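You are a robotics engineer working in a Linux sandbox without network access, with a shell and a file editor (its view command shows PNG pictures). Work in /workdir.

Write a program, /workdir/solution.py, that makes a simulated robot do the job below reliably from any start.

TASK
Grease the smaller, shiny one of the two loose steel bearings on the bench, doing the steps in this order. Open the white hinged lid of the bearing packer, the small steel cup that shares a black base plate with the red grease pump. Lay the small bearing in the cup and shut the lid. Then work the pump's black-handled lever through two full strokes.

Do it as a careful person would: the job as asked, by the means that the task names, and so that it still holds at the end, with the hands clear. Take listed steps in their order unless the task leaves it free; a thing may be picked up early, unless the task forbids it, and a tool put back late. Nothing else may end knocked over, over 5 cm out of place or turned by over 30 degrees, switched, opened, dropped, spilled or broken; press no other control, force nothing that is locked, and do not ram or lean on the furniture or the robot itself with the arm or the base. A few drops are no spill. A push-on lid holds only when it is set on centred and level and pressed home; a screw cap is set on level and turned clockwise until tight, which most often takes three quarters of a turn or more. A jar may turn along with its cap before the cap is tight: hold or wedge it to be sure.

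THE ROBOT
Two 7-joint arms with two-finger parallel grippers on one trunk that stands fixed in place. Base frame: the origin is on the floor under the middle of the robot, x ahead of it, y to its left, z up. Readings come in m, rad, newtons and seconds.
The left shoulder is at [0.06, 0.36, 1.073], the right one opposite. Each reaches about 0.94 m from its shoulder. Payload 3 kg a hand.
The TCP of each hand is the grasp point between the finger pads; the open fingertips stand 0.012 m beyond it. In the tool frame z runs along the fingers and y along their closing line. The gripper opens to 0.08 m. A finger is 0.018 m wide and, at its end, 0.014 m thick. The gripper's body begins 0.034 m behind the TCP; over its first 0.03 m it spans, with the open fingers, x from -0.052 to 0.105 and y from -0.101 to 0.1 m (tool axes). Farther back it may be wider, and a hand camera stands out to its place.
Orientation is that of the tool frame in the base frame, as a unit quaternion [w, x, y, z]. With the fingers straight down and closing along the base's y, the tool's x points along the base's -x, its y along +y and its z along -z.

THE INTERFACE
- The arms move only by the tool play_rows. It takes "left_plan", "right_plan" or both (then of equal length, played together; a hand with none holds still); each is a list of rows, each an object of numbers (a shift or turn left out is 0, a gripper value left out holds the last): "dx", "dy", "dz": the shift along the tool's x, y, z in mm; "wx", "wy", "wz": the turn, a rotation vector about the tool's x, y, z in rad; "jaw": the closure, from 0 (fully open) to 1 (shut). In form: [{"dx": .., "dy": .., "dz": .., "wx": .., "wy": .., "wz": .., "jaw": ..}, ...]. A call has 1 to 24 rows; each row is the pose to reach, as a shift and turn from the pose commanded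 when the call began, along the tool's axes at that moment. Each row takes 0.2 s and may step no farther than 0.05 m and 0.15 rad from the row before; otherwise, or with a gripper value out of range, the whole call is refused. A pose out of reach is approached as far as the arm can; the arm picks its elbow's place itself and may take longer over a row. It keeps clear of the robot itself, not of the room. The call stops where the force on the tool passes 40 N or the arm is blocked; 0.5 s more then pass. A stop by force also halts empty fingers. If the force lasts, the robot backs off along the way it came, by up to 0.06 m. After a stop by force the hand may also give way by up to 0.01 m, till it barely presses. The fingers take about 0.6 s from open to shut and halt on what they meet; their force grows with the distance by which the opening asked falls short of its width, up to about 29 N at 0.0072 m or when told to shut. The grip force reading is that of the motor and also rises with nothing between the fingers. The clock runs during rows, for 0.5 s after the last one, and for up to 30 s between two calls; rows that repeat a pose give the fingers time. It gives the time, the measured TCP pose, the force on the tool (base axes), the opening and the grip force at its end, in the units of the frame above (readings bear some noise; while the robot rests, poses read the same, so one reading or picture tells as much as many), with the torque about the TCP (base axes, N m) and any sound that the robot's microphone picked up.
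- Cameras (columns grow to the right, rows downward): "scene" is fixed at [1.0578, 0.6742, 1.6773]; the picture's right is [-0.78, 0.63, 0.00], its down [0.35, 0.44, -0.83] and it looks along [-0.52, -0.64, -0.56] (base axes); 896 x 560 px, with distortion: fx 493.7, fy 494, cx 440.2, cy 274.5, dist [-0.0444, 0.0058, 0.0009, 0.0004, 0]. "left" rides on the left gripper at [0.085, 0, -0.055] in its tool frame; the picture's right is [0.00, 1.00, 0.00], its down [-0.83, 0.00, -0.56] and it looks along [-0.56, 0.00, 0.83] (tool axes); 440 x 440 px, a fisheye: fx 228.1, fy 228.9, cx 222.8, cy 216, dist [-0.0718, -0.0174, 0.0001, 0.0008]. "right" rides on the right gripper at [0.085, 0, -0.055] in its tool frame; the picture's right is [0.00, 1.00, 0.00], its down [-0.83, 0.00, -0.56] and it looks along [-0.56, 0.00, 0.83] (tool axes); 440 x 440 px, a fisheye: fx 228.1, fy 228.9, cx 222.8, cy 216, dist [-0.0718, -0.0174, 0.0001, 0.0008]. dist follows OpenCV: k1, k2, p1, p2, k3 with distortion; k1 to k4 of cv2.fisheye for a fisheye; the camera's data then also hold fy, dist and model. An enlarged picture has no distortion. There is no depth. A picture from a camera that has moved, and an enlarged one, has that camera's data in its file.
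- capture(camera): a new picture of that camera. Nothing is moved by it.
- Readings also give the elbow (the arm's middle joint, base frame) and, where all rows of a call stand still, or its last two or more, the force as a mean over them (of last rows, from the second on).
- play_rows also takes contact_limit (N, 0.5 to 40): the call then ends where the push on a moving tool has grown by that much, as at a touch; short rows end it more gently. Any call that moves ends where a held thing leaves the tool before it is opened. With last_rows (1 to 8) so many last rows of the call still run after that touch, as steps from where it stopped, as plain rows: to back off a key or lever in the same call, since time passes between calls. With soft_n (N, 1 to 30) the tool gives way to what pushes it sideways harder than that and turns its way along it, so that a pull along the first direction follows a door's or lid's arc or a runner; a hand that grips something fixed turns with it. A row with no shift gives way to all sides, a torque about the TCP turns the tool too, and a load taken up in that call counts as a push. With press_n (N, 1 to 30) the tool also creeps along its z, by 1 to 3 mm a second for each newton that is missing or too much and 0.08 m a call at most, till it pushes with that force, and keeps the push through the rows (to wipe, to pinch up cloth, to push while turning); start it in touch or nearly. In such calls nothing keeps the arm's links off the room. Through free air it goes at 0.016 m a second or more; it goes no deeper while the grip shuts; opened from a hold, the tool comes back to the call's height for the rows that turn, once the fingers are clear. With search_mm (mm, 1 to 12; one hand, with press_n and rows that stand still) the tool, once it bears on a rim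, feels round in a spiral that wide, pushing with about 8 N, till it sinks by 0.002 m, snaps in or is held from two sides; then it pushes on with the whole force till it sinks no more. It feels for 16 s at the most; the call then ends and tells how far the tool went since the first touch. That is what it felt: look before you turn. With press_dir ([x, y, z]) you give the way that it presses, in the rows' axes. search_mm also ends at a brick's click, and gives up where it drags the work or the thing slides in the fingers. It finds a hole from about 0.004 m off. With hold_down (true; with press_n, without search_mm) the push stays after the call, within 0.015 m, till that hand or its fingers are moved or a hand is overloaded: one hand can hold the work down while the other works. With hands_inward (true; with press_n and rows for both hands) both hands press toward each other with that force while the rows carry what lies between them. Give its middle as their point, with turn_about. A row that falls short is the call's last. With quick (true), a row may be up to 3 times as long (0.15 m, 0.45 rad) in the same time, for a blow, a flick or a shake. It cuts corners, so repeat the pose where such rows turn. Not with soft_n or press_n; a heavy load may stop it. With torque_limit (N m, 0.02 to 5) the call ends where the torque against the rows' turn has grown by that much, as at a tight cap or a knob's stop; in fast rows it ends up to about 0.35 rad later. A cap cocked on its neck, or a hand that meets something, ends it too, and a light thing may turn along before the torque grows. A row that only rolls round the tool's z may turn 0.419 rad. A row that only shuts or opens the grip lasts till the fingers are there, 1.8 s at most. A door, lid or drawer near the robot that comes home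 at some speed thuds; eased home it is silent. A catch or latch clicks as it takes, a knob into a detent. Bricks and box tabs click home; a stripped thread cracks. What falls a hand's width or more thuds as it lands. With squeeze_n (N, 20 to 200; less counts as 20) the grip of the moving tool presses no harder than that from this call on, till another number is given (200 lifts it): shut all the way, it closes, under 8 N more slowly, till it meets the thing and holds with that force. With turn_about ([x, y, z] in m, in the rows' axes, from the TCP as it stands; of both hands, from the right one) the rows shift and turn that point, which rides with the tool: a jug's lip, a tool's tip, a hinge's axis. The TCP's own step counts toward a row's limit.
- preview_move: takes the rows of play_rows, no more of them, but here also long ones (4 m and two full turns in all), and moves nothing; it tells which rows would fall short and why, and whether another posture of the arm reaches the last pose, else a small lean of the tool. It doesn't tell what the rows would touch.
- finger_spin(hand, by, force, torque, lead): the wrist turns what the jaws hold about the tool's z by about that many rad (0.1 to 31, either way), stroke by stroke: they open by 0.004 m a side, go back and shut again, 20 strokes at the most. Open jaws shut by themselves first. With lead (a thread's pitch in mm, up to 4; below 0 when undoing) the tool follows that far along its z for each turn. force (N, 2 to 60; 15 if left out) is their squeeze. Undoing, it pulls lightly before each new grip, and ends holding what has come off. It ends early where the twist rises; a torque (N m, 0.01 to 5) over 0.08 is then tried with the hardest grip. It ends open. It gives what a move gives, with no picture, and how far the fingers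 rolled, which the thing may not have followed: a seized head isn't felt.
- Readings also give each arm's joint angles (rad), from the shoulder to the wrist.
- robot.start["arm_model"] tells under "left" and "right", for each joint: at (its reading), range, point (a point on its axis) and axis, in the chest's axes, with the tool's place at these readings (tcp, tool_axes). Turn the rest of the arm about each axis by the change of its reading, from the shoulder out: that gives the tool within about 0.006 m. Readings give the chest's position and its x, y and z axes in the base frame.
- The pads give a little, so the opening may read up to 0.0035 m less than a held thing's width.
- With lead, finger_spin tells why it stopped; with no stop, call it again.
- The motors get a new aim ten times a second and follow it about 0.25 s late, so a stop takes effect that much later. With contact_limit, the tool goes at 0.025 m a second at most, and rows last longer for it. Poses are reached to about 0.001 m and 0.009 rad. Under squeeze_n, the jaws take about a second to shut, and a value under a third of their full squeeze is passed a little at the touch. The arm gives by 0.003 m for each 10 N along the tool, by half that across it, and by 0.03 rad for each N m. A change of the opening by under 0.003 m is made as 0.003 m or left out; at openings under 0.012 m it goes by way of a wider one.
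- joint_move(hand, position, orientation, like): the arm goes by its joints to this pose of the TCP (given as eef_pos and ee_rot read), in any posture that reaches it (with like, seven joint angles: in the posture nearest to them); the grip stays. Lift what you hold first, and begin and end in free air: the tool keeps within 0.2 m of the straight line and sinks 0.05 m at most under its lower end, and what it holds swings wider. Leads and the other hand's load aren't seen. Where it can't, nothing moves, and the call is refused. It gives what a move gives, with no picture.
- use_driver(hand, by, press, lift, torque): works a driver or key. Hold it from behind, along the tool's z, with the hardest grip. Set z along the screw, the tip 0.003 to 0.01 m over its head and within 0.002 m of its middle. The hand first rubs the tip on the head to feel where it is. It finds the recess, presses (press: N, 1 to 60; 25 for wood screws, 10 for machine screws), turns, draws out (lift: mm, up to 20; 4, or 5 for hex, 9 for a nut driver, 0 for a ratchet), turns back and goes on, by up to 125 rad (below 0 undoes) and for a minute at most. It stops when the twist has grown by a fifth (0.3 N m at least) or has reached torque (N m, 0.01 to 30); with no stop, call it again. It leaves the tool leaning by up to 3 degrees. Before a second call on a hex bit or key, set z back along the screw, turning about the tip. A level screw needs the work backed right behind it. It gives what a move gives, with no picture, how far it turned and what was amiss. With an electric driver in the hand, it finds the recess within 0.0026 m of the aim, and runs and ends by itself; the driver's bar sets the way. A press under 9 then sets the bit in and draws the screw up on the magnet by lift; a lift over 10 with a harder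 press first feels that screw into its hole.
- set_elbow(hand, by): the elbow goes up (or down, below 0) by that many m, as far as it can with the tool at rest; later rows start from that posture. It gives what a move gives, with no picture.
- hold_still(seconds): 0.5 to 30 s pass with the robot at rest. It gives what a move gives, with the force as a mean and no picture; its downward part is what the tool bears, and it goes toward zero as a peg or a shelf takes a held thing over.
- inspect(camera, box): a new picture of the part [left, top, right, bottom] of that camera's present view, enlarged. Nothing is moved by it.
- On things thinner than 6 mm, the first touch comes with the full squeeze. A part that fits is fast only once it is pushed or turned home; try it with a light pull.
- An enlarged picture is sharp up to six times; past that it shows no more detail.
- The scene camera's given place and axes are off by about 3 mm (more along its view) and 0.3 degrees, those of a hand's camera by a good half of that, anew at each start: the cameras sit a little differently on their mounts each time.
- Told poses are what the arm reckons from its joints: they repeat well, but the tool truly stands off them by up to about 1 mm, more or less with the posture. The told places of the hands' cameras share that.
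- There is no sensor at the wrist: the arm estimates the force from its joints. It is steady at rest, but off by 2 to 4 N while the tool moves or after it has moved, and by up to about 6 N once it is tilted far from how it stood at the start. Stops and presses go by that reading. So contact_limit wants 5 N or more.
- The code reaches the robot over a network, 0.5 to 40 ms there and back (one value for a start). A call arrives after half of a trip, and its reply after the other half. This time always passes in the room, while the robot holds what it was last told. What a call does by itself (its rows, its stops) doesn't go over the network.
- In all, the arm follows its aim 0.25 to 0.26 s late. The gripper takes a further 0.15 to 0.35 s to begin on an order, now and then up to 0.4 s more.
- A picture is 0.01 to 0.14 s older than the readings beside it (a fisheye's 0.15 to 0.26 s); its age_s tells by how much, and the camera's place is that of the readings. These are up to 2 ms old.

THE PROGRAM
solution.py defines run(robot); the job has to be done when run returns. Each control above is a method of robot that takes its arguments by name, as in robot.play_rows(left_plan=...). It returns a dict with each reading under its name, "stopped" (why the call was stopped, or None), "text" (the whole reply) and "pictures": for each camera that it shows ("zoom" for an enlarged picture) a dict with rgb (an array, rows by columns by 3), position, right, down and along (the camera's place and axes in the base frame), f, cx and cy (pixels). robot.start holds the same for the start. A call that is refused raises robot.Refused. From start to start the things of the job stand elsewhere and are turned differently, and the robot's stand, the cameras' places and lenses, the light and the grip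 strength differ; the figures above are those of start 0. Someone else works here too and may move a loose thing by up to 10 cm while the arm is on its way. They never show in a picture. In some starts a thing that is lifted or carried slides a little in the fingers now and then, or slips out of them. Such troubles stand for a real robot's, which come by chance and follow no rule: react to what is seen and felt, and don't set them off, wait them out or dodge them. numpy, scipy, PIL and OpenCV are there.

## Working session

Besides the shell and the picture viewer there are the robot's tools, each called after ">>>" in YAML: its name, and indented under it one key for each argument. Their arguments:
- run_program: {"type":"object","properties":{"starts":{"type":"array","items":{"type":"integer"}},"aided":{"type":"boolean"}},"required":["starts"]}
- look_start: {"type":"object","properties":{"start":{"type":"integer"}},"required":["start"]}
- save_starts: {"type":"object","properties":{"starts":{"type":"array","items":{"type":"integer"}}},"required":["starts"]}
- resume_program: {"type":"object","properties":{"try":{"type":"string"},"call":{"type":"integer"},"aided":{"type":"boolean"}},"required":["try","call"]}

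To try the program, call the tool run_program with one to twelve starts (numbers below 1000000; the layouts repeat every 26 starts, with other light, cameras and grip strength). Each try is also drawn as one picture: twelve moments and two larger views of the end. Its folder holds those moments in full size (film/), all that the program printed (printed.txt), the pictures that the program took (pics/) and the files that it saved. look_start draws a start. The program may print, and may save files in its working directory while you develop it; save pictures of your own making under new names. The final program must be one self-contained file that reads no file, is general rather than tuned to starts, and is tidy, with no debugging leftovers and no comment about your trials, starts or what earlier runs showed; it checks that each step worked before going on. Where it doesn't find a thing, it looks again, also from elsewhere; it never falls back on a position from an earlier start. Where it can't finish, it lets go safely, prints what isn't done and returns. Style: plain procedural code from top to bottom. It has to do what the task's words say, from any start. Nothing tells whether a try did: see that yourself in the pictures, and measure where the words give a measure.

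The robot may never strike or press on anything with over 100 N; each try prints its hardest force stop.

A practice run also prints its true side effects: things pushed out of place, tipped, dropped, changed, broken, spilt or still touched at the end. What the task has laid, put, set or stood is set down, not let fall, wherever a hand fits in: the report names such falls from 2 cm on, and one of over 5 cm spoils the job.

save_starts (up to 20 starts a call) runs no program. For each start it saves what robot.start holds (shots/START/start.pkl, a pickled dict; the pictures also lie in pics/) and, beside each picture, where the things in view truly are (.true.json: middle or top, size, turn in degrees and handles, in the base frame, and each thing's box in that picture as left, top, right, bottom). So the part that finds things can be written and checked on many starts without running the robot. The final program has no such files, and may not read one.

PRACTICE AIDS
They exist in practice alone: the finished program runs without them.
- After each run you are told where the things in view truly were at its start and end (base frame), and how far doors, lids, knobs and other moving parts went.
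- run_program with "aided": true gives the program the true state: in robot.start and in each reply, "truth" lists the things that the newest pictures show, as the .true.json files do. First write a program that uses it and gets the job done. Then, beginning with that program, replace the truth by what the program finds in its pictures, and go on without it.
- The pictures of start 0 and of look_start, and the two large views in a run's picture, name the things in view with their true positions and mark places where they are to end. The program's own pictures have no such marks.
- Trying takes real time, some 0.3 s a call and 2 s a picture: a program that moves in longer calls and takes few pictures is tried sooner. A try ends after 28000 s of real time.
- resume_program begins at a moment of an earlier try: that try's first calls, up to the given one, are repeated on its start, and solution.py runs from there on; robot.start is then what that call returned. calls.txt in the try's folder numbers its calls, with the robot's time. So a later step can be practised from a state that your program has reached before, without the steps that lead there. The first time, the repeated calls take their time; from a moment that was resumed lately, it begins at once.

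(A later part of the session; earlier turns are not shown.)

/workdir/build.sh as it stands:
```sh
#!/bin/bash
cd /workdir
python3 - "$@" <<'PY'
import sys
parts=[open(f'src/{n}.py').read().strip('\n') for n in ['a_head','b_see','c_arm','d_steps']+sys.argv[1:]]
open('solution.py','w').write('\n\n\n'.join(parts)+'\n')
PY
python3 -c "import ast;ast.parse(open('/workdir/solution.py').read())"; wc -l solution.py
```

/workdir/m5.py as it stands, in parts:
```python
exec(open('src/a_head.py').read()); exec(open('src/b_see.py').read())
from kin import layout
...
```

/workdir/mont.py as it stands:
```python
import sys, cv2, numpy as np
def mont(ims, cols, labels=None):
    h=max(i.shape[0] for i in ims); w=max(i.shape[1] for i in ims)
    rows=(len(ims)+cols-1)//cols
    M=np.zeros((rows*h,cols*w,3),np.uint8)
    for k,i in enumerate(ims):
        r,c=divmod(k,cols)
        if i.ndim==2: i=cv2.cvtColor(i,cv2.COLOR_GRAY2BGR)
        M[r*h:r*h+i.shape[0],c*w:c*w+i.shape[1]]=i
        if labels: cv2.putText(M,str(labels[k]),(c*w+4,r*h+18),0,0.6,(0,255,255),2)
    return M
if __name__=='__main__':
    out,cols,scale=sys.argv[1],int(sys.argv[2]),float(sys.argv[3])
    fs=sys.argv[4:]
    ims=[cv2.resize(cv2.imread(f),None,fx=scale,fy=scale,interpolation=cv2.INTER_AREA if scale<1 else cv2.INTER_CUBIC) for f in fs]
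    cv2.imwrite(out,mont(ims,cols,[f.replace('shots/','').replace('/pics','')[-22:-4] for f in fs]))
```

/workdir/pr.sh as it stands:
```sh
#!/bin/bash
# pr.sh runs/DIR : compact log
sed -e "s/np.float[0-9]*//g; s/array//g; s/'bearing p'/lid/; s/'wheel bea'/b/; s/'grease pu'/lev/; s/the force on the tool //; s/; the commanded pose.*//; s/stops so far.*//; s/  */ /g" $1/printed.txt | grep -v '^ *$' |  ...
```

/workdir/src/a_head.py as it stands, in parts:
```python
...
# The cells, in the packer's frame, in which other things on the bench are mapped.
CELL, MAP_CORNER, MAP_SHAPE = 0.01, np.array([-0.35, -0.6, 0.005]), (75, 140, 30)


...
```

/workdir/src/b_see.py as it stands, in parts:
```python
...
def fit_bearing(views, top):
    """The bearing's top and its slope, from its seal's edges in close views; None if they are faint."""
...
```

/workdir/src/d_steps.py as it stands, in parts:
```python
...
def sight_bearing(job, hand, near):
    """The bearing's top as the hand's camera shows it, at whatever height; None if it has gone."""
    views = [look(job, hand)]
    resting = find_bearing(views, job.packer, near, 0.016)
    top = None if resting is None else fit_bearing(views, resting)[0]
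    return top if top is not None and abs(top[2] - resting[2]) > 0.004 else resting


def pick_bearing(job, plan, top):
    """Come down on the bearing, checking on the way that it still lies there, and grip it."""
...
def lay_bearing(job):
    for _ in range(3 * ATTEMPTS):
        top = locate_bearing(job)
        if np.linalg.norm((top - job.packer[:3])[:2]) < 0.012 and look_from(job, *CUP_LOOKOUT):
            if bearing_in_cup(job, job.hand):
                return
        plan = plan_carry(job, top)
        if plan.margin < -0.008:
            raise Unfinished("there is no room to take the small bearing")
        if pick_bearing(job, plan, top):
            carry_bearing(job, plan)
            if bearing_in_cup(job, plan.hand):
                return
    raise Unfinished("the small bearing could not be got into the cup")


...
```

View /workdir/runs/022_start101/film.png

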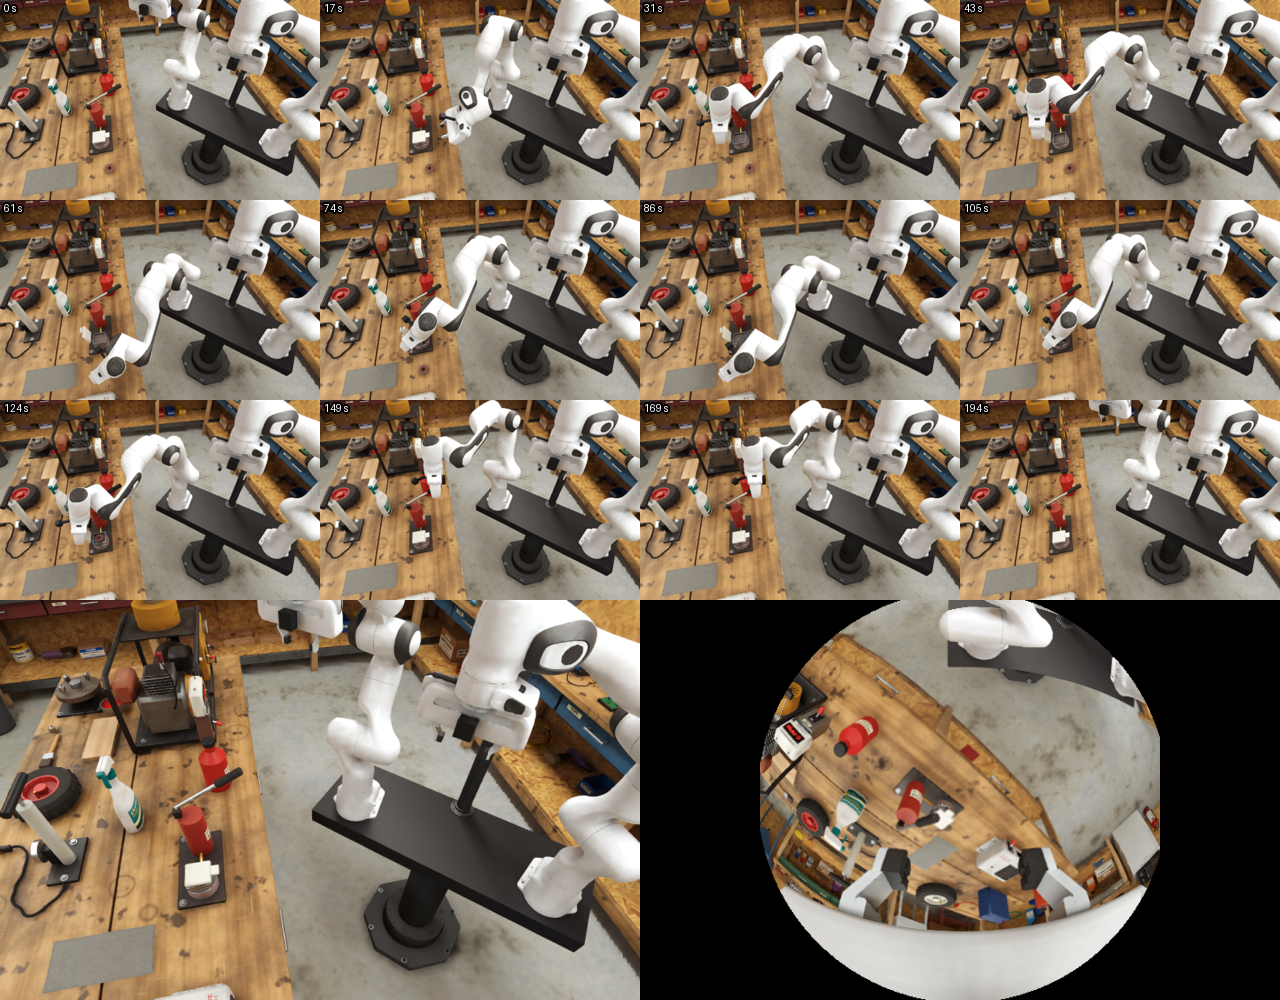

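View /workdir/runs/022_start40/film.png

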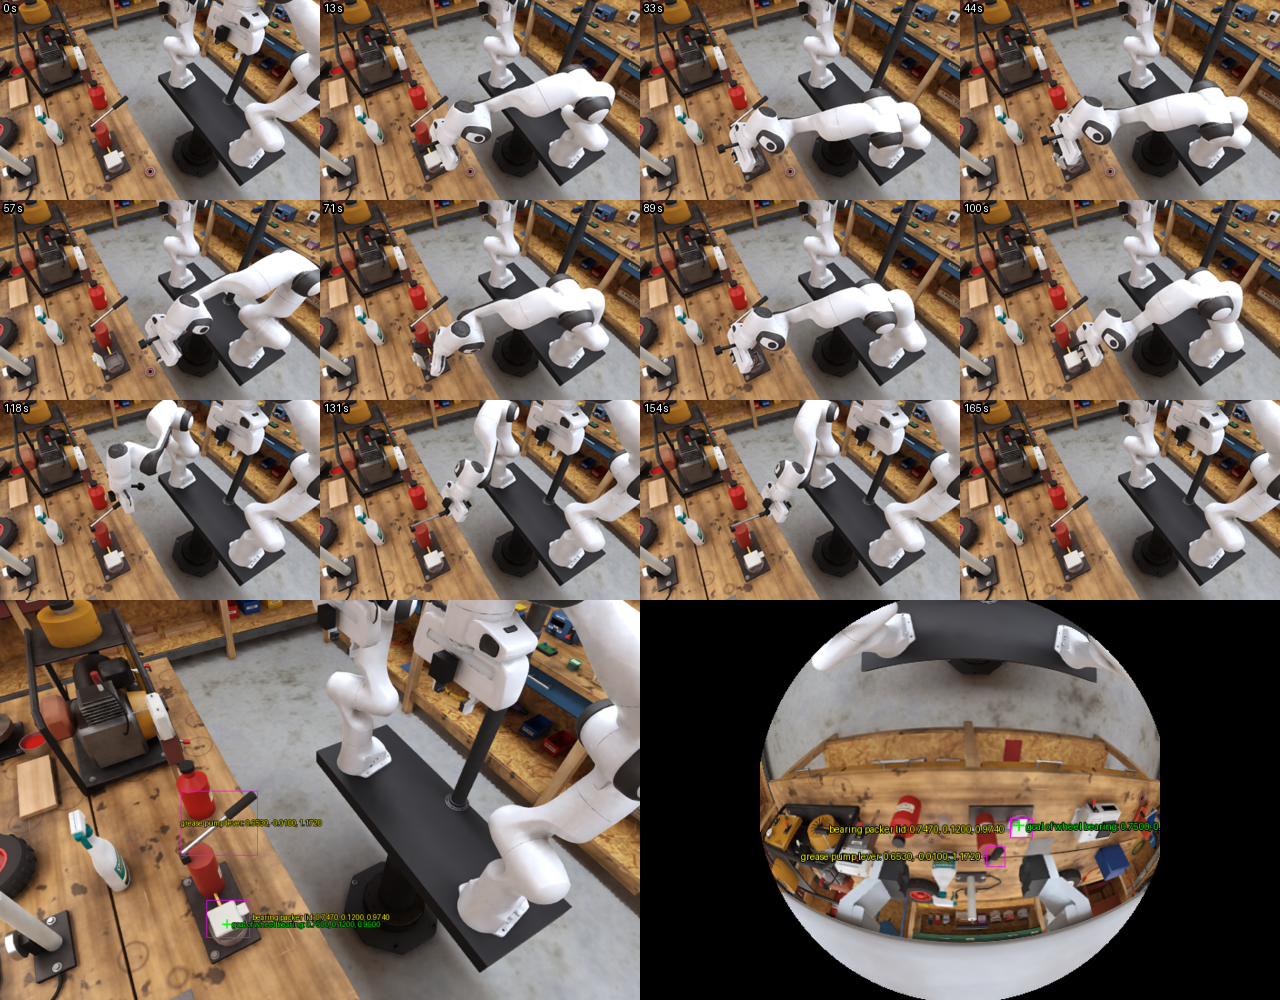

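```bash
cd /workdir && python3 - <<'E'
import re,glob,numpy as np
dz=[];m={}
for f in sorted(glob.glob('runs/0(1[3-9]|2[0-9])_*/printed.txt'.replace('(1[3-9]|2[0-9])','[12][0-9]'))):
    r=int(f[5:8])
    if r<13: continue
    L=open(f).read().split('\n'); st=int(re.search(r'start(\d+)',f).group(1))
    for i,l in enumerate(L):
        if l.startswith('plan_carry'):
            mm=re.search(r"'margin', (?:np.float64\()?([-0-9.e]+)",l); m.setdefault(st%26,[]).append(round(1000*float(mm.group(1))))
        if l.startswith('fit_bearing') and L[i-1].startswith('find_bearing'):
            nxt=' '.join(L[i+1:i+2])
            if 'bearing_in_cup' in nxt: continue
            mv=re.search(r"'moved', (?:array)?\(?\[([^\]]*)\]",l)
            if mv: dz.append((float(mv.group(1).split(',')[2]),f))
d=np.array([x for x,_ in dz]);print(len(d),np.percentile(d,[0,5,50,95,100]));print([x for x in dz if abs(x[0])>2.5])
for k in sorted(m): print(k,m[k])
E
```

```text
32 [-2.2   -1.025  0.2    1.29   1.8  ]
[]
0 [19, 17, 19]
1 [12, 14, 15, 15, 14, 13, 13, 13, 12, 14, 15]
2 [17, 17, 17, 14, 19]
3 [14, 15, 6, 15, 4]
4 [-3, -3, 0, 19, 19, -1, 3]
5 [17, 17, 17, 17, 17, 6, 17, 6]
6 [17, 17]
7 [17, 17, 11, 17]
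8 [17, 17, 6]
9 [17, 17, 6, 16, 12, 17, 17, 17, 18, 7]
10 [19, 18, 19, 7]
11 [13, 13, 13, 13]
12 [17, 17, 17, 17, 17]
13 [17, 17]
14 [17, 17, 17, 12, 11, 12]
15 [17]
16 [9, 9, 17, 9]
17 [17, 17, 17, 17, 17]
18 [17]
19 [17, 4, 17, 17, 17, 17, 6]
20 [17, 17]
21 [17, 17, 17, 17, 17, 5]
22 [16, 17, 17, 18]
23 [10, 12, 12, 12, 11, 12, 12, 12, 12, 11]
24 [17, 17, 17, 6]
25 [17]
```

```bash
cd /workdir && ./pr.sh runs/022_start82 | grep -n -A14 plan_carry | head -40; ls runs/022_start82/pics; cat off.py | head -60; cat t16.py
```

```text
56:plan_carry [1.7s]: ('left', 'margin', (-0.001), 'lean', -22, 'yaws', [-90, 150], 'mid', ([0.05 , 0.1278, 0.143 ]), 'bearing', ([0.1 , 0.2555, 0.014 ]))
57- #41 t=55.6 play l n=1 p=[0.0706 0.2679 0.2203] F=[-0.7, -0.8, 1.8] w=0.0718 g=0.1 
58- #42 t=57.4 join l dj=0.02 p=[0.0554 0.2659 0.333 ] F=[0.3, 1.5, 1.4] w=0.0718 g=0.0 
59- #43 t=65.8 join l dj=0.19 p=[0.0891 0.2575 0.3282] F=[-0.3, -0.8, 0.5] w=0.0718 g=0.1 
60- #44 t=67.0 join l dj=0.09 p=[0.0991 0.2554 0.0934] F=[-0.6, -1.1, 0.7] w=0.0718 g=0.1 
61- #46 capture left {lid: 105.0, b: ([0.851, 0.325, 0.907], 0), lev: -0.0}
62-look [0.0s]: [ 83.2 1.6 -55.5]
63-find_bearing [0.0s]: ((([0.852 , 0.3283, 0.9125]), 'err mm', ([ 1. , 3.3, -1.5])), 0.52)
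64-fit_bearing [0.0s]: ((([0.8515, 0.3273, 0.9139]), 'err mm', ([ 0.5, 2.3, -0.1])), 'moved', ([-0.5, -1. , 1.4]), 'tilt', ([ 0.01, -0.01]), 0.44)
65- #47 t=71.2 play l n=13 p=[0.1012 0.2579 0.0431] F=[-0.8, -2.0, 1.6] w=0.0718 g=0.0 
66- #49 capture left {lid: 105.0, b: ([0.851, 0.325, 0.907], 0), lev: -0.0}
67-look [0.0s]: [ 83.3 1.5 -55.5]
68-find_bearing [0.0s]: ((([0.851 , 0.3318, 0.9125]), 'err mm', ([ 0. , 6.8, -1.5])), 0.43)
69-fit_bearing [0.0s]: ((([0.8514, 0.3291, 0.9137]), 'err mm', ([ 0.4, 4.1, -0.3])), 'moved', ([ 0.4, -2.6, 1.2]), 'tilt', ([0.01, 0.01]), 0.37)
70- #50 t=74.3 play l n=7 p=[0.0999 0.2616 0.0178] F=[0.0, -1.1, 1.2] w=0.0718 g=0.0 
--
97:plan_carry [2.5s]: ('left', 'margin', (0.003), 'lean', 45, 'yaws', [75, -15], 'mid', ([-0.0297, 0.1213, 0.1033]), 'bearing', ([0.0405, 0.2425, 0.014 ]))
98- #70 t=105.8 play l n=1 p=[0.0262 0.2188 0.2137] F=[0.3, -1.5, 0.0] w=0.0714 g=0.0 
99- #71 t=107.9 join l dj=0.01 p=[0.0443 0.2406 0.2011] F=[-0.9, -2.9, 1.0] w=0.0714 g=0.1 
100- #72 t=108.8 join l dj=0.01 p=[0.0405 0.242 0.0926] F=[-0.1, -1.4, 2.4] w=0.0714 g=0.1 
101- #74 capture left {lid: 105.0, b: ([0.792, 0.313, 0.907], 0), lev: -0.0}
102-look [0.0s]: [ 84.6 3.4 -55.2]
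103-find_bearing [0.0s]: ((([0.7925, 0.3123, 0.9125]), 'err mm', ([ 0.5, -0.7, -1.5])), 0.51)
104-fit_bearing [0.0s]: ((([0.7925, 0.3123, 0.9125]), 'err mm', ([ 0.5, -0.7, -1.5])), 'moved', ([0., 0., 0.]), 'tilt', ([-0.07, -0.31]), 0.41)
105- #75 t=113.1 play l n=13 p=[0.0415 0.2418 0.0424] F=[-1.1, -2.6, 2.1] w=0.0714 g=0.0 
106- #77 capture left {lid: 105.0, b: ([0.792, 0.313, 0.907], 0), lev: -0.0}
107-look [0.0s]: [ 84.4 3.5 -55.2]
108-find_bearing [0.0s]: ((([0.793 , 0.3128, 0.9125]), 'err mm', ([ 1. , -0.2, -1.5])), 0.44)
109-fit_bearing [0.0s]: ((([0.793 , 0.3122, 0.9123]), 'err mm', ([ 1. , -0.8, -1.7])), 'moved', ([ 0. , -0.5, -0.2]), 'tilt', ([-0.13, -0.33]), 0.42)
110- #78 t=116.1 play l n=7 p=[0.0418 0.242 0.0181] F=[-1.2, -3.0, 2.1] w=0.0714 g=0.0 
111- #79 t=117.8 play l n=1 p=[0.0419 0.242 0.0181] F=[-1.0, -3.1, 2.1] w=0.0464 g=23.1 
000_left.json
000_left.png
000_right.json
000_right.png
000_scene.json
000_scene.png
006_left.json
006_left.png
012_left.json
012_left.png
017_left.json
017_left.png
035_left.json
035_left.png
037_scene.json
037_scene.png
039_left.json
039_left.png
041_right.json
041_right.png
047_left.json
047_left.png
055_left.json
055_left.png
059_left.json
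059_left.png
070_left.json
070_left.png
072_scene.json
072_scene.png
074_left.json
074_left.png
076_right.json
076_right.png
083_left.json
083_left.png
089_left.json
089_left.png
093_left.json
093_left.png
100_left.json
100_left.png
105_left.json
105_left.png
111_left.json
111_left.png
130_left.json
130_left.png
import glob, time, sys, re, pickle
for _n in ['a_head','b_see','c_arm','d_steps']: exec(open(f'/workdir/src/{_n}.py').read())
from cam import load
from kin import layout
from mont import mont
np.set_printoptions(precision=3,suppress=True,linewidth=220)
def pics(run):
    fs=sorted(glob.glob(run+'/pics/*.png')); return fs
def view_of(f):
    v=read_picture(load(f)); v.file=f; return v
def mkjob(i):
    s,T=layout(i%26)
    job=SimpleNamespace(now=s,arms={h:read_arm(s,h) for h in HANDS},lid=0.0,clutter=np.ones(MAP_SHAPE),hand='right' if i%26==23 else 'left')
    job.packer=np.array([*T['packer cup']['top'][:2],0.9,np.radians(T['packer cup']['yaw']+90)])
    return job,T
def why(job,hand,joints,opening,lid,fingers=True):
    m,r=arm_balls(job.arms[hand],joints[None],opening); P=to_packer(job.packer,m[0])
    cl=ndimage.map_coordinates(job.clutter,(P-MAP_CORNER).T/CELL,order=1,cval=1.0)-r; pk=packer_distance(P,lid)-r; k0=0 if fingers else 6
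    a=k0+pk[k0:].argmin(); b=cl.argmin(); arm=job.arms[hand]
    sp=np.minimum(joints-arm.limits[0],arm.limits[1]-joints)
    return f'packer {pk[a]:.3f} ball {a}/{len(r)} at {P[a]} | clutter {cl[b]:.3f} ball {b} at {P[b]} | spare j{sp.argmin()} {sp.min():.2f} reach {WRIST_REACH-np.linalg.norm(forward(arm,joints[None])[2][0,4]-arm.points[0]):.3f}'
def hmap(D,pts=(),k=5):
    im=cv2.resize(cv2.applyColorMap(np.uint8((D<0).sum(2)*12).clip(0,255),cv2.COLORMAP_TURBO),None,fx=k,fy=k,interpolation=0)
    for q in [0*Z,*pts]:
        c=((q-MAP_CORNER)/CELL+0.5)*k; cv2.circle(im,(int(c[1]),int(c[0])),int(2.4*k),(255,255,255),1)
    return im
exec(open('off.py').read())
import sys
J3=float(sys.argv[1])
class Stop(Exception): pass
_cp=choose_path; LOG=[]
def choose_path(job,*a,**k):
    o=_cp(job,*a,**k); LOG.append(o); job.now=dict(job.now); job.now[o[0]+'_joint angles']=o[2]; raise Stop
def tr(f,*a):
    try: f(*a)
    except Stop: pass
    o=LOG[-1]; return f"{o[0][0]}{o[3]*1000:.0f}/{o[2][2]:.1f}"
for i in range(26):
    job,T=mkjob(i); s=job.now
    if i==0: print([job.arms[h].axes[5] for h in HANDS])
    for arm in job.arms.values(): arm.limits[:,2]=np.clip(arm.limits[:,2],-J3,J3)
    views=[read_picture(r) for r in s['pictures'].values()]
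    b=np.array(T['wheel bearing']['centre'])+0.007*Z if 'wheel bearing' in T else None
    job.clutter=map_clutter(views,job.packer,b if b is not None else job.packer[:3])
    out=[tr(look_from,job,*l) for l in LOOKOUTS]
    out.append('open '+tr(swing_lid,job,LID_OPEN)+f' i{LOG[-1][1]}'); job.lid=LID_OPEN
    if b is not None:
        below=to_packer(job.packer,b); out.append(tr(look_from,job,below+[0.02,0,0.29],below))
        p=plan_carry(job,b); out.append(f"carry {p.hand[0]}{p.margin*1000:.0f}/{p.posture[2]:.1f} l{np.degrees(np.arcsin(p.way[0][1][2,0])):.0f}")
    out.append('cup '+tr(look_from,job,*CUP_LOOKOUT))
    out.append('shut '+tr(swing_lid,job,0.0)+f' i{LOG[-1][1]}'); job.lid=0
    out.append('lever '+tr(work_lever,job))
    print(i,job.packer[:2],' '.join(out))
```

```bash
cd /workdir && python3 - <<'E'
import re,glob,numpy as np
rows=[]
def err(l):
    m=re.search(r"'err mm', (?:array)?\(?\[([^\]]*)\]",l); return None if not m else np.array([float(x) for x in m.group(1).split(',')])
for f in sorted(glob.glob('runs/0[12][0-9]_*/printed.txt')):
    if int(f[5:8])<13: continue
    L=open(f).read().split('\n'); lean=None; fresh=False
    for i,l in enumerate(L):
        if l.startswith('plan_carry'): lean=re.search(r"'lean', (-?\d+)",l).group(1)
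        if 'capture' in l: fresh='b:' in l or 'wheel' in l
        if l.startswith('find_bearing') and lean and fresh and L[i-1].startswith('look') and not L[i+1].startswith(('choose','plan','bearing_in')) and 'bearing_in_cup' not in L[i+2]:
            a=err(l); b=err(L[i+1]) if L[i+1].startswith('fit_b') else None
            if a is not None: rows.append((int(lean),np.hypot(*a[:2]),np.hypot(*b[:2]) if b is not None else np.nan,a[2],f[5:-12]))
for le in sorted({r[0] for r in rows}):
    R=[r for r in rows if r[0]==le]; print(le,len(R),'find',np.round([r[1] for r in R],1)[-24:],'\n     fit',np.round([r[2] for r in R],1)[-24:])
E
```

```text
-22 19 find [ 3.2  3.7  2.3  3.4  2.6  3.1  6.4 12.7  3.1  4.8  2.7  4.7  5.1  6.6
  3.4  6.8  1.9  2.   3.4] 
     fit [nan nan nan nan nan nan nan nan nan nan 3.1 3.9 3.9 3.8 2.4 4.1 1.7 1.9
 3.2]
-15 2 find [3.  4.4] 
     fit [2.7 3. ]
30 11 find [1.5 1.7 2.1 2.  2.4 0.5 1.1 1.1 1.4 0.8 0.8] 
     fit [nan nan nan nan nan nan nan 0.3 0.  0.5 0.6]
38 86 find [2.  0.6 1.2 1.5 2.6 0.9 0.4 1.8 0.8 2.1 3.  0.7 1.  0.5 1.  0.9 0.9 0.8
 0.5 1.6 1.4 2.  2.3 3. ] 
     fit [nan nan nan nan nan nan nan nan nan nan nan 0.3 0.3 0.4 0.2 0.9 0.4 0.4
 0.5 0.5 0.6 0.7 2.1 1.8]
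45 4 find [0.7 1.1 0.9 1. ] 
     fit [nan nan 0.9 1.3]
```

```bash
cd /workdir && for f in runs/01[3-9]_*; do ./pr.sh $f | awk -v f=$f '/plan_carry/{p=($0 ~ /lean., -22/)} p&&/^(find_bearing|fit_bearing|pick_bearing|plan_carry)|capture/{print f": "$0} /pick_bearing/{p=0}'; done | cut -c1-200 | head -60
```

```text
runs/013_start1: plan_carry [1.1s]: ('left', 'margin', (0.012), 'lean', -22, 'yaws', [105, 150], 'mid', ([-0.0413, 0.049 , 0.103 ]), 'bearing', ([0.0173, 0.098 , 0.014 ]))
runs/013_start1:  #42 capture left {lid: 105.0, b: ([0.768, 0.117, 0.907], 0), lev: -0.0}
runs/013_start1: find_bearing [0.0s]: ((([0.7688, 0.115 , 0.914 ]), 'err mm', ([ 0.8, -2. , -0. ])), 0.48)
runs/013_start1:  #45 capture left {lid: 105.0, b: ([0.768, 0.117, 0.907], 0), lev: -0.0}
runs/013_start1: find_bearing [0.0s]: ((([0.7683, 0.115 , 0.914 ]), 'err mm', ([ 0.3, -2. , -0. ])), 0.39)
runs/013_start1: pick_bearing [0.1s]: True
runs/014_start0: plan_carry [1.2s]: ('left', 'margin', (0.019), 'lean', -22, 'yaws', [120, 150], 'mid', ([-0.0318, 0.0568, 0.103 ]), 'bearing', ([0.0365, 0.1135, 0.014 ]))
runs/014_start0:  #40 capture left {lid: 105.0, b: ([0.836, 0.232, 0.907], 0), lev: -0.0}
runs/014_start0: find_bearing [0.0s]: ((([0.8355, 0.2325, 0.9155]), 'err mm', ([-0.5, 0.5, 1.5])), 0.48)
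runs/014_start0:  #43 capture left {lid: 105.0, b: ([0.824, 0.3, 0.907], 0), lev: -0.0}
runs/014_start0: find_bearing [0.0s]: (None, 0.0)
runs/014_start0: pick_bearing [0.1s]: False
runs/014_start10: plan_carry [1.2s]: ('left', 'margin', (0.019), 'lean', -22, 'yaws', [135, 150], 'mid', ([-0.0293, 0.0642, 0.103 ]), 'bearing', ([0.0413, 0.1284, 0.014 ]))
runs/014_start10:  #41 capture left {lid: 104.8, b: ([0.892, 0.198, 0.907], 0), lev: -0.0}
runs/014_start10: find_bearing [0.0s]: ((([0.8908, 0.1958, 0.9137]), 'err mm', ([-1.2, -2.2, -0.3])), 0.43)
runs/014_start10:  #44 capture left {lid: 104.8, b: ([0.892, 0.198, 0.907], 0), lev: -0.0}
runs/014_start10: find_bearing [0.0s]: ((([0.8913, 0.1943, 0.9137]), 'err mm', ([-0.7, -3.7, -0.3])), 0.32)
runs/014_start10: pick_bearing [0.1s]: True
runs/014_start11: plan_carry [1.1s]: ('left', 'margin', (0.013), 'lean', -22, 'yaws', [150, 150], 'mid', ([0.022 , 0.0685, 0.143 ]), 'bearing', ([0.0439, 0.137 , 0.014 ]))
runs/014_start11:  #43 capture left {lid: 105.0, b: ([0.843, 0.206, 0.907], 0), lev: -0.0}
runs/014_start11: find_bearing [0.0s]: ((([0.8363, 0.207 , 0.9175]), 'err mm', ([-6.7, 1. , 3.5])), 0.36)
runs/014_start11:  #46 capture left {lid: 105.0, b: ([0.843, 0.206, 0.907], 0), lev: -0.0}
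runs/014_start11: find_bearing [0.0s]: ((([0.8358, 0.208 , 0.9175]), 'err mm', ([-7.2, 2. , 3.5])), 0.33)
runs/014_start11: pick_bearing [0.1s]: True
runs/015_start11: plan_carry [1.3s]: ('left', 'margin', (0.013), 'lean', -22, 'yaws', [150, 150], 'mid', ([0.0211, 0.0683, 0.143 ]), 'bearing', ([0.0422, 0.1366, 0.014 ]))
runs/015_start11:  #42 capture left {lid: 105.0, b: ([0.843, 0.206, 0.907], 0), lev: -0.0}
runs/015_start11: find_bearing [0.0s]: ((([0.8433, 0.2043, 0.913 ]), 'err mm', ([ 0.3, -1.7, -1. ])), 0.37)
runs/015_start11:  #45 capture left {lid: 105.0, b: ([0.863, 0.291, 0.907], 0), lev: -0.0}
runs/015_start11: find_bearing [0.0s]: (None, 0.0)
runs/015_start11: pick_bearing [0.1s]: False
runs/016_start27: plan_carry [1.1s]: ('left', 'margin', (0.014), 'lean', -22, 'yaws', [105, 150], 'mid', ([-0.0416, 0.0487, 0.103 ]), 'bearing', ([0.0167, 0.0975, 0.014 ]))
runs/016_start27:  #41 capture left {lid: 105.0, b: ([0.768, 0.117, 0.907], 0), lev: -0.0}
runs/016_start27: find_bearing [0.0s]: ((([0.7655, 0.1148, 0.913 ]), 'err mm', ([-2.5, -2.2, -1. ])), 0.49)
runs/016_start27:  #44 capture left {lid: 105.0, b: ([0.768, 0.117, 0.907], 0), lev: -0.0}
runs/016_start27: find_bearing [0.0s]: ((([0.765 , 0.1143, 0.913 ]), 'err mm', ([-3. , -2.7, -1. ])), 0.34)
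runs/016_start27: pick_bearing [0.1s]: True
runs/016_start27: plan_carry [1.1s]: ('left', 'margin', (0.015), 'lean', -22, 'yaws', [105, 150], 'mid', ([-0.0429, 0.0485, 0.103 ]), 'bearing', ([0.0142, 0.097 , 0.014 ]))
runs/016_start27:  #74 capture left {lid: 105.0, b: ([0.766, 0.117, 0.907], 0), lev: -0.0}
runs/016_start27: find_bearing [0.0s]: ((([0.763 , 0.1143, 0.913 ]), 'err mm', ([-3. , -2.7, -1. ])), 0.48)
runs/016_start27:  #77 capture left {lid: 105.0, b: ([0.766, 0.117, 0.907], 0), lev: -0.0}
runs/016_start27: find_bearing [0.0s]: ((([0.7625, 0.1143, 0.913 ]), 'err mm', ([-3.5, -2.7, -1. ])), 0.35)
runs/016_start27: pick_bearing [0.1s]: True
runs/016_start27: plan_carry [1.3s]: ('left', 'margin', (0.015), 'lean', -22, 'yaws', [105, 150], 'mid', ([0.0061, 0.0485, 0.143 ]), 'bearing', ([0.0122, 0.097 , 0.014 ]))
runs/016_start27:  #107 capture left {lid: 105.0, b: ([0.763, 0.116, 0.907], 0), lev: -0.0}
runs/016_start27: find_bearing [0.0s]: ((([0.7605, 0.1148, 0.913 ]), 'err mm', ([-2.5, -1.2, -1. ])), 0.48)
runs/016_start27:  #110 capture left {lid: 105.0, b: ([0.763, 0.116, 0.907], 0), lev: -0.0}
runs/016_start27: find_bearing [0.0s]: ((([0.7605, 0.1138, 0.913 ]), 'err mm', ([-2.5, -2.2, -1. ])), 0.35)
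runs/016_start27: pick_bearing [0.1s]: True
runs/016_start27: plan_carry [1.1s]: ('left', 'margin', (0.014), 'lean', -22, 'yaws', [105, 150], 'mid', ([0.0051, 0.0477, 0.143 ]), 'bearing', ([0.0102, 0.0955, 0.014 ]))
runs/016_start27:  #140 capture left {lid: 105.0, b: ([0.761, 0.115, 0.907], 0), lev: -0.0}
runs/016_start27: find_bearing [0.0s]: ((([0.7585, 0.1133, 0.913 ]), 'err mm', ([-2.5, -1.7, -1. ])), 0.48)
runs/016_start27:  #143 capture left {lid: 105.0, b: ([0.761, 0.115, 0.907], 0), lev: -0.0}
runs/016_start27: find_bearing [0.0s]: ((([0.7585, 0.1123, 0.913 ]), 'err mm', ([-2.5, -2.7, -1. ])), 0.35)
runs/016_start27: pick_bearing [0.1s]: True
runs/016_start27: plan_carry [1.1s]: ('left', 'margin', (0.013), 'lean', -22, 'yaws', [105, 150], 'mid', ([0.0041, 0.0475, 0.143 ]), 'bearing', ([0.0082, 0.095 , 0.014 ]))
runs/016_start27:  #173 capture left {lid: 105.0, b: ([0.759, 0.115, 0.907], 0), lev: -0.0}
runs/016_start27: find_bearing [0.0s]: ((([0.7565, 0.1123, 0.913 ]), 'err mm', ([-2.5, -2.7, -1. ])), 0.48)
runs/016_start27:  #176 capture left {lid: 105.0, b: ([0.759, 0.115, 0.907], 0), lev: -0.0}
runs/016_start27: find_bearing [0.0s]: ((([0.7565, 0.1123, 0.913 ]), 'err mm', ([-2.5, -2.7, -1. ])), 0.35)
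runs/016_start27: pick_bearing [0.1s]: True
```

```bash
cd /workdir && ./pr.sh runs/016_start27 | sed -n '50,100p' | cut -c1-220; echo ...; python3 sm.py 017; python3 sm.py 016 | grep -E "start(27|1) "
```

```text
 #42 t=56.7 play l n=13 p=[0.0148 0.0938 0.042 ] F=[0.3, -0.4, -0.2] w=0.072 g=0.0 
 #44 capture left {lid: 105.0, b: ([0.768, 0.117, 0.907], 0), lev: -0.0}
find_bearing [0.0s]: ((([0.765 , 0.1143, 0.913 ]), 'err mm', ([-3. , -2.7, -1. ])), 0.34)
 #45 t=59.7 play l n=7 p=[0.0146 0.0941 0.0176] F=[0.6, -0.2, 0.7] w=0.072 g=0.0 
 #46 t=61.5 play l n=1 p=[0.0144 0.0938 0.018 ] F=[1.1, 0.0, 0.6] w=0.047 g=39.1 
pick_bearing [0.1s]: True
 #47 t=65.3 play l n=16 p=[-0.0002 0.0006 0.1136] F=[1.2, 0.4, -1.6] w=0.047 g=39.2 
 #49 capture left {lid: 105.0, b: ([0.75, 0.022, 1.003], 1), lev: -0.0}
fit_bearing [0.0s]: ((([0.7481, 0.0199, 1.0093]), 'err mm', ([-1.9, -2.1, -0.6])), 'moved', ([-2.4, -0.9, 0.4]), 'tilt', ([-0.02, -0.01]), 0.11)
 #50 t=67.3 play l n=2 p=[0.0027 0.0009 0.1132] F=[1.1, -2.6, -2.1] w=0.047 g=39.3 
 #51 t=70.2 play l n=12 p=[0.0022 0.0011 0.0909] F=[2.5, -1.1, -0.1] w=0.047 g=39.2 
 #53 capture left {lid: 105.0, b: ([0.753, 0.023, 0.98], 1), lev: -0.0}
fit_bearing [0.0s]: (None, 'moved', ([-1. , -0.5, -0. ]), 'tilt', ([-0.02, 0.01]), 0.1)
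 #54 t=74.7 play l n=14 p=[0.0161 0.0968 0.0926] F=[-0.1, -0.1, -3.0] w=0.047 g=39.2 
 #55 t=79.1 play l n=19 p=[0.0148 0.0936 0.0179] F=[0.4, -0.9, 0.5] w=0.047 g=38.8 
 #56 t=80.2 play l n=1 p=[0.0145 0.0939 0.018 ] F=[0.5, -0.8, 0.0] w=0.072 g=0.1 
 #57 t=81.6 play l n=4 p=[0.0169 0.0978 0.0922] F=[1.7, -1.4, -2.2] w=0.072 g=0.1 
 #59 capture left {lid: 105.0, b: ([0.766, 0.117, 0.907], 0), lev: -0.0}
find_bearing [0.0s]: (None, 0.0)
bearing_in_cup [0.0s]: False
 #61 capture scene {lid: 105.0, b: ([0.766, 0.117, 0.907], 0), lev: -0.0}
 #63 capture left {lid: 105.0, b: ([0.766, 0.117, 0.907], 0), lev: -0.0}
 #65 capture right {lid: 105.0, b: ([0.766, 0.117, 0.907], 0), lev: -0.0}
find_bearing [0.3s]: ((([0.7625, 0.1148, 0.913 ]), 'err mm', ([-3.5, -2.2, -1. ])), 0.49)
choose_path [0.0s]: ('left', 48, ([ 0.41, 0.28, -0.04, 1.76, -0.29, 0.63, -2.57]), (0.086))
 #66 t=87.2 play l n=1 p=[0.0169 0.0976 0.0924] F=[1.7, -1.5, -2.1] w=0.08 g=0.1 
 #67 t=89.6 join l dj=0.05 p=[-0.0267 0.1001 0.3211] F=[0.3, -1.2, -0.9] w=0.08 g=0.1 
 #68 t=90.6 join l dj=0.06 p=[-0.0139 0.0938 0.2141] F=[0.0, -0.1, -0.1] w=0.08 g=0.1 
 #70 capture left {lid: 105.0, b: ([0.766, 0.117, 0.907], 0), lev: -0.0}
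find_bearing [0.0s]: ((([0.7645, 0.1178, 0.913 ]), 'err mm', ([-1.5, 0.8, -1. ])), 0.41)
plan_carry [1.1s]: ('left', 'margin', (0.015), 'lean', -22, 'yaws', [105, 150], 'mid', ([-0.0429, 0.0485, 0.103 ]), 'bearing', ([0.0142, 0.097 , 0.014 ]))
 #71 t=94.2 play l n=1 p=[-0.0139 0.094 0.2137] F=[0.1, 0.0, -0.5] w=0.072 g=0.0 
 #72 t=96.7 join l dj=0.03 p=[0.0146 0.097 0.0924] F=[0.7, -0.6, 0.3] w=0.072 g=0.1 
 #74 capture left {lid: 105.0, b: ([0.766, 0.117, 0.907], 0), lev: -0.0}
find_bearing [0.0s]: ((([0.763 , 0.1143, 0.913 ]), 'err mm', ([-3. , -2.7, -1. ])), 0.48)
 #75 t=100.9 play l n=13 p=[0.0131 0.0939 0.0421] F=[0.4, 0.0, 0.9] w=0.072 g=0.1 
 #77 capture left {lid: 105.0, b: ([0.766, 0.117, 0.907], 0), lev: -0.0}
find_bearing [0.0s]: ((([0.7625, 0.1143, 0.913 ]), 'err mm', ([-3.5, -2.7, -1. ])), 0.35)
 #78 t=103.9 play l n=7 p=[0.0124 0.0937 0.0175] F=[1.1, -1.4, 0.4] w=0.072 g=0.1 
 #79 t=105.5 play l n=1 p=[0.0121 0.0934 0.0175] F=[0.4, -1.1, 0.2] w=0.047 g=38.8 
pick_bearing [0.1s]: True
 #80 t=109.3 play l n=16 p=[-0.0001 0.0006 0.114 ] F=[-0.1, -0.5, -1.8] w=0.047 g=38.9 
 #82 capture left {lid: 105.0, b: ([0.75, 0.022, 1.003], 0), lev: -0.0}
fit_bearing [0.0s]: ((([0.7481, 0.0202, 1.0088]), 'err mm', ([-1.9, -1.8, -1.2])), 'moved', ([-2.4, -0.5, -0.2]), 'tilt', ([-0.03, 0.01]), 0.11)
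 #83 t=111.3 play l n=2 p=[0.0023 0.0005 0.1135] F=[1.1, -1.7, -2.2] w=0.047 g=39.0 
 #84 t=114.2 play l n=12 p=[0.0024 0.0008 0.0904] F=[0.6, -1.0, -2.4] w=0.047 g=39.2 
 #86 capture left {lid: 105.0, b: ([0.752, 0.022, 0.98], 0), lev: -0.0}
fit_bearing [0.0s]: (None, 'moved', ([-0.3, -1.2, 0. ]), 'tilt', ([-0.02, 0. ]), 0.09)
 #87 t=118.7 play l n=14 p=[0.0138 0.0972 0.0933] F=[2.0, -0.6, -2.4] w=0.047 g=39.5 
 #88 t=123.0 play l n=19 p=[0.0122 0.0935 0.0179] F=[1.1, 0.2, 0.5] w=0.047 g=39.3 
 #89 t=124.2 play l n=1 p=[0.0123 0.0934 0.0181] F=[1.2, 0.1, 1.6] w=0.072 g=0.1 
...
017_start0 pk0.7,-0.2,-0.8,0.,0.25 m=l32,l63,l52,l13,l76,l13,r43 lid=0.0,103.5,0.0 carry(l m19 l-22 y120>150) pickT bearT stroT stroT Fmax 25#93 Fj 4 dj 0.11#10 b=0.8,0.123,0.957,0 #103 t=164.5 play r n=4 stopped in row 4 right hand: the force on the tool passed its limi OK
017_start12 pk-0.7,-1.,-0.8,-0.2,0.27 m=l56,l63,l82,l12,l88,l12,r45 lid=0.0,105.0,0.0 carry(l m17 l38 y-15>-15) pickT bearT stroT stroT Fmax 25#94 Fj 3 dj 0.13#14 b=0.851,0.02,0.957,0 #105 t=156.8 play r n=4 stopped in row 4 right hand: the force on the tool passed its limi OK
017_start23 pk-0.,-1.3,-0.2,-0.,0.27 m=r71,r44,r65,r16,r102,r71,r60,r15,r34 lid=0.0,103.5,0.0 carry(r m12 l30 y0>315) finNone0.0 pickF finNone0.06 carry(r m12 l38 y15>315) pickT bearT stroT stroT Fmax 33#118 Fj 3 dj 0.07#6 b=0.689,-0.521,0.957,0 OK
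017_start27 pk0.5,0.8,-1.,0.1,0.24 m=l41,l63,l82,l13,l82,l82,l13,r76 lid=0.0,103.5,0.0 carry(l m14 l-22 y105>150) finNone0.0 pickF carry(l m15 l38 y0>-15) pickT bearT stroT stroT Fmax 24#120 Fj 4 dj 0.10#54 b=0.752,0.021,0.957,0 OK
017_start36 pk0.5,0.5,-1.3,-0.3,0.25 m=l62,l63,l82,l11,l78,l64,l11,r50 lid=0.0,105.0,0.0 carry(l m19 l-22 y135>150) finNone0.0 pickF carry(l m7 l45 y45>-15) pickT bearT stroT stroT Fmax 19#122 Fj 4 dj 0.07#102 b=0.85,0.071,0.957,0 OK
017_start38 pk1.3,0.3,-1.,0.2,0.26 m=l76,l63,l54,l10,l87,l11,r40 lid=0.0,103.5,0.0 carry(l m17 l38 y-15>-15) pickT bearT stroT stroT Fmax 26#107 Fj 3 dj 0.17#15 b=0.851,0.019,0.957,0 OK
017_start47 pk1.,0.,-0.,-0.2,0.25 m=l69,l63,l82,l10,l30,l11,r40 lid=0.0,103.5,0.0 carry(l m17 l38 y-15>-15) pickT bearT stroT stroT Fmax 22#104 Fj 4 dj 0.20#15 b=0.851,0.021,0.957,0 #95 t=140.0 play r n=4 stopped in row 2 right hand: the force on the tool passed its limit OK
017_start49 pk0.5,-1.2,-0.5,0.,0.26 m=r76,r44,r64,r17,r101,r16,r36 lid=0.0,105.0,0.0 carry(r m12 l30 y0>-45) pickT bearT stroT stroT Fmax 31#89 Fj 4 dj 0.46#104 b=0.686,-0.518,0.957,0 OK
016_start27 pk0.5,0.8,-1.,0.1,0.23 m=l41,l63,l82,l13,l82,l86,l87,l89,l90,l91,l92,l94,l13,r76 lid=0.0,103.5,0.0 carry(l m14 l-22 y105>150) pickT fitNone0.1 finNone0.0 bearF carry(l m15 l-22 y105>150) pickT fitNone0.09 finNone0.0 bearF carry(l m15 l-22 y105>150) pickT fitNone0.1 finNone0.0 bearF carry(l m14 l-22 y105>150) pickT fitNone0.09 finNone0.0 bearF carry(l m13 l-22 y105>150) pickT fitNone0.1 finNone0.0 bearF carry(l m13 l-22 y105>150) pickT fitNone0.09 finNone0.0 bearF carry(l m13 l-22 y105>150) pickT fitNone0.09 finNone0.0 bearF carry(l m12 l-22 y105>150) pickT bearT stroT stroT Fmax 25#331 Fj 4 dj 0.07#233 b=0.75,0.025,0.957,0 OK
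```

```bash
cd /workdir && python3 - <<'E'
p='src/d_steps.py'; s=open(p).read()
old='''    top = None if resting is None else fit_bearing(views, resting)[0]
    return top if top is not None and abs(top[2] - resting[2]) > 0.004 else resting
'''
new='''    top = None if resting is None else fit_bearing(views, resting)[0]
    if top is None:
        return resting
    return top if abs(top[2] - resting[2]) > 0.004 else np.append(top[:2], resting[2])
'''
assert old in s; s=s.replace(old,new)
s=s.replace("if plan.margin < -0.008:","if plan.margin < -MAP_EXCESS:")
open(p,'w').write(s)
p='src/a_head.py'; s=open(p).read()
old='''CELL, MAP_CORNER, MAP_SHAPE = 0.01, np.array([-0.35, -0.6, 0.005]), (75, 140, 30)
'''
new=old+'''MAP_EXCESS = 0.015              # by which things may be mapped larger than they are
'''
assert old in s; s=s.replace(old,new); open(p,'w').write(s)
E
./build.sh z_dev
```

```text
1086 solution.py
```

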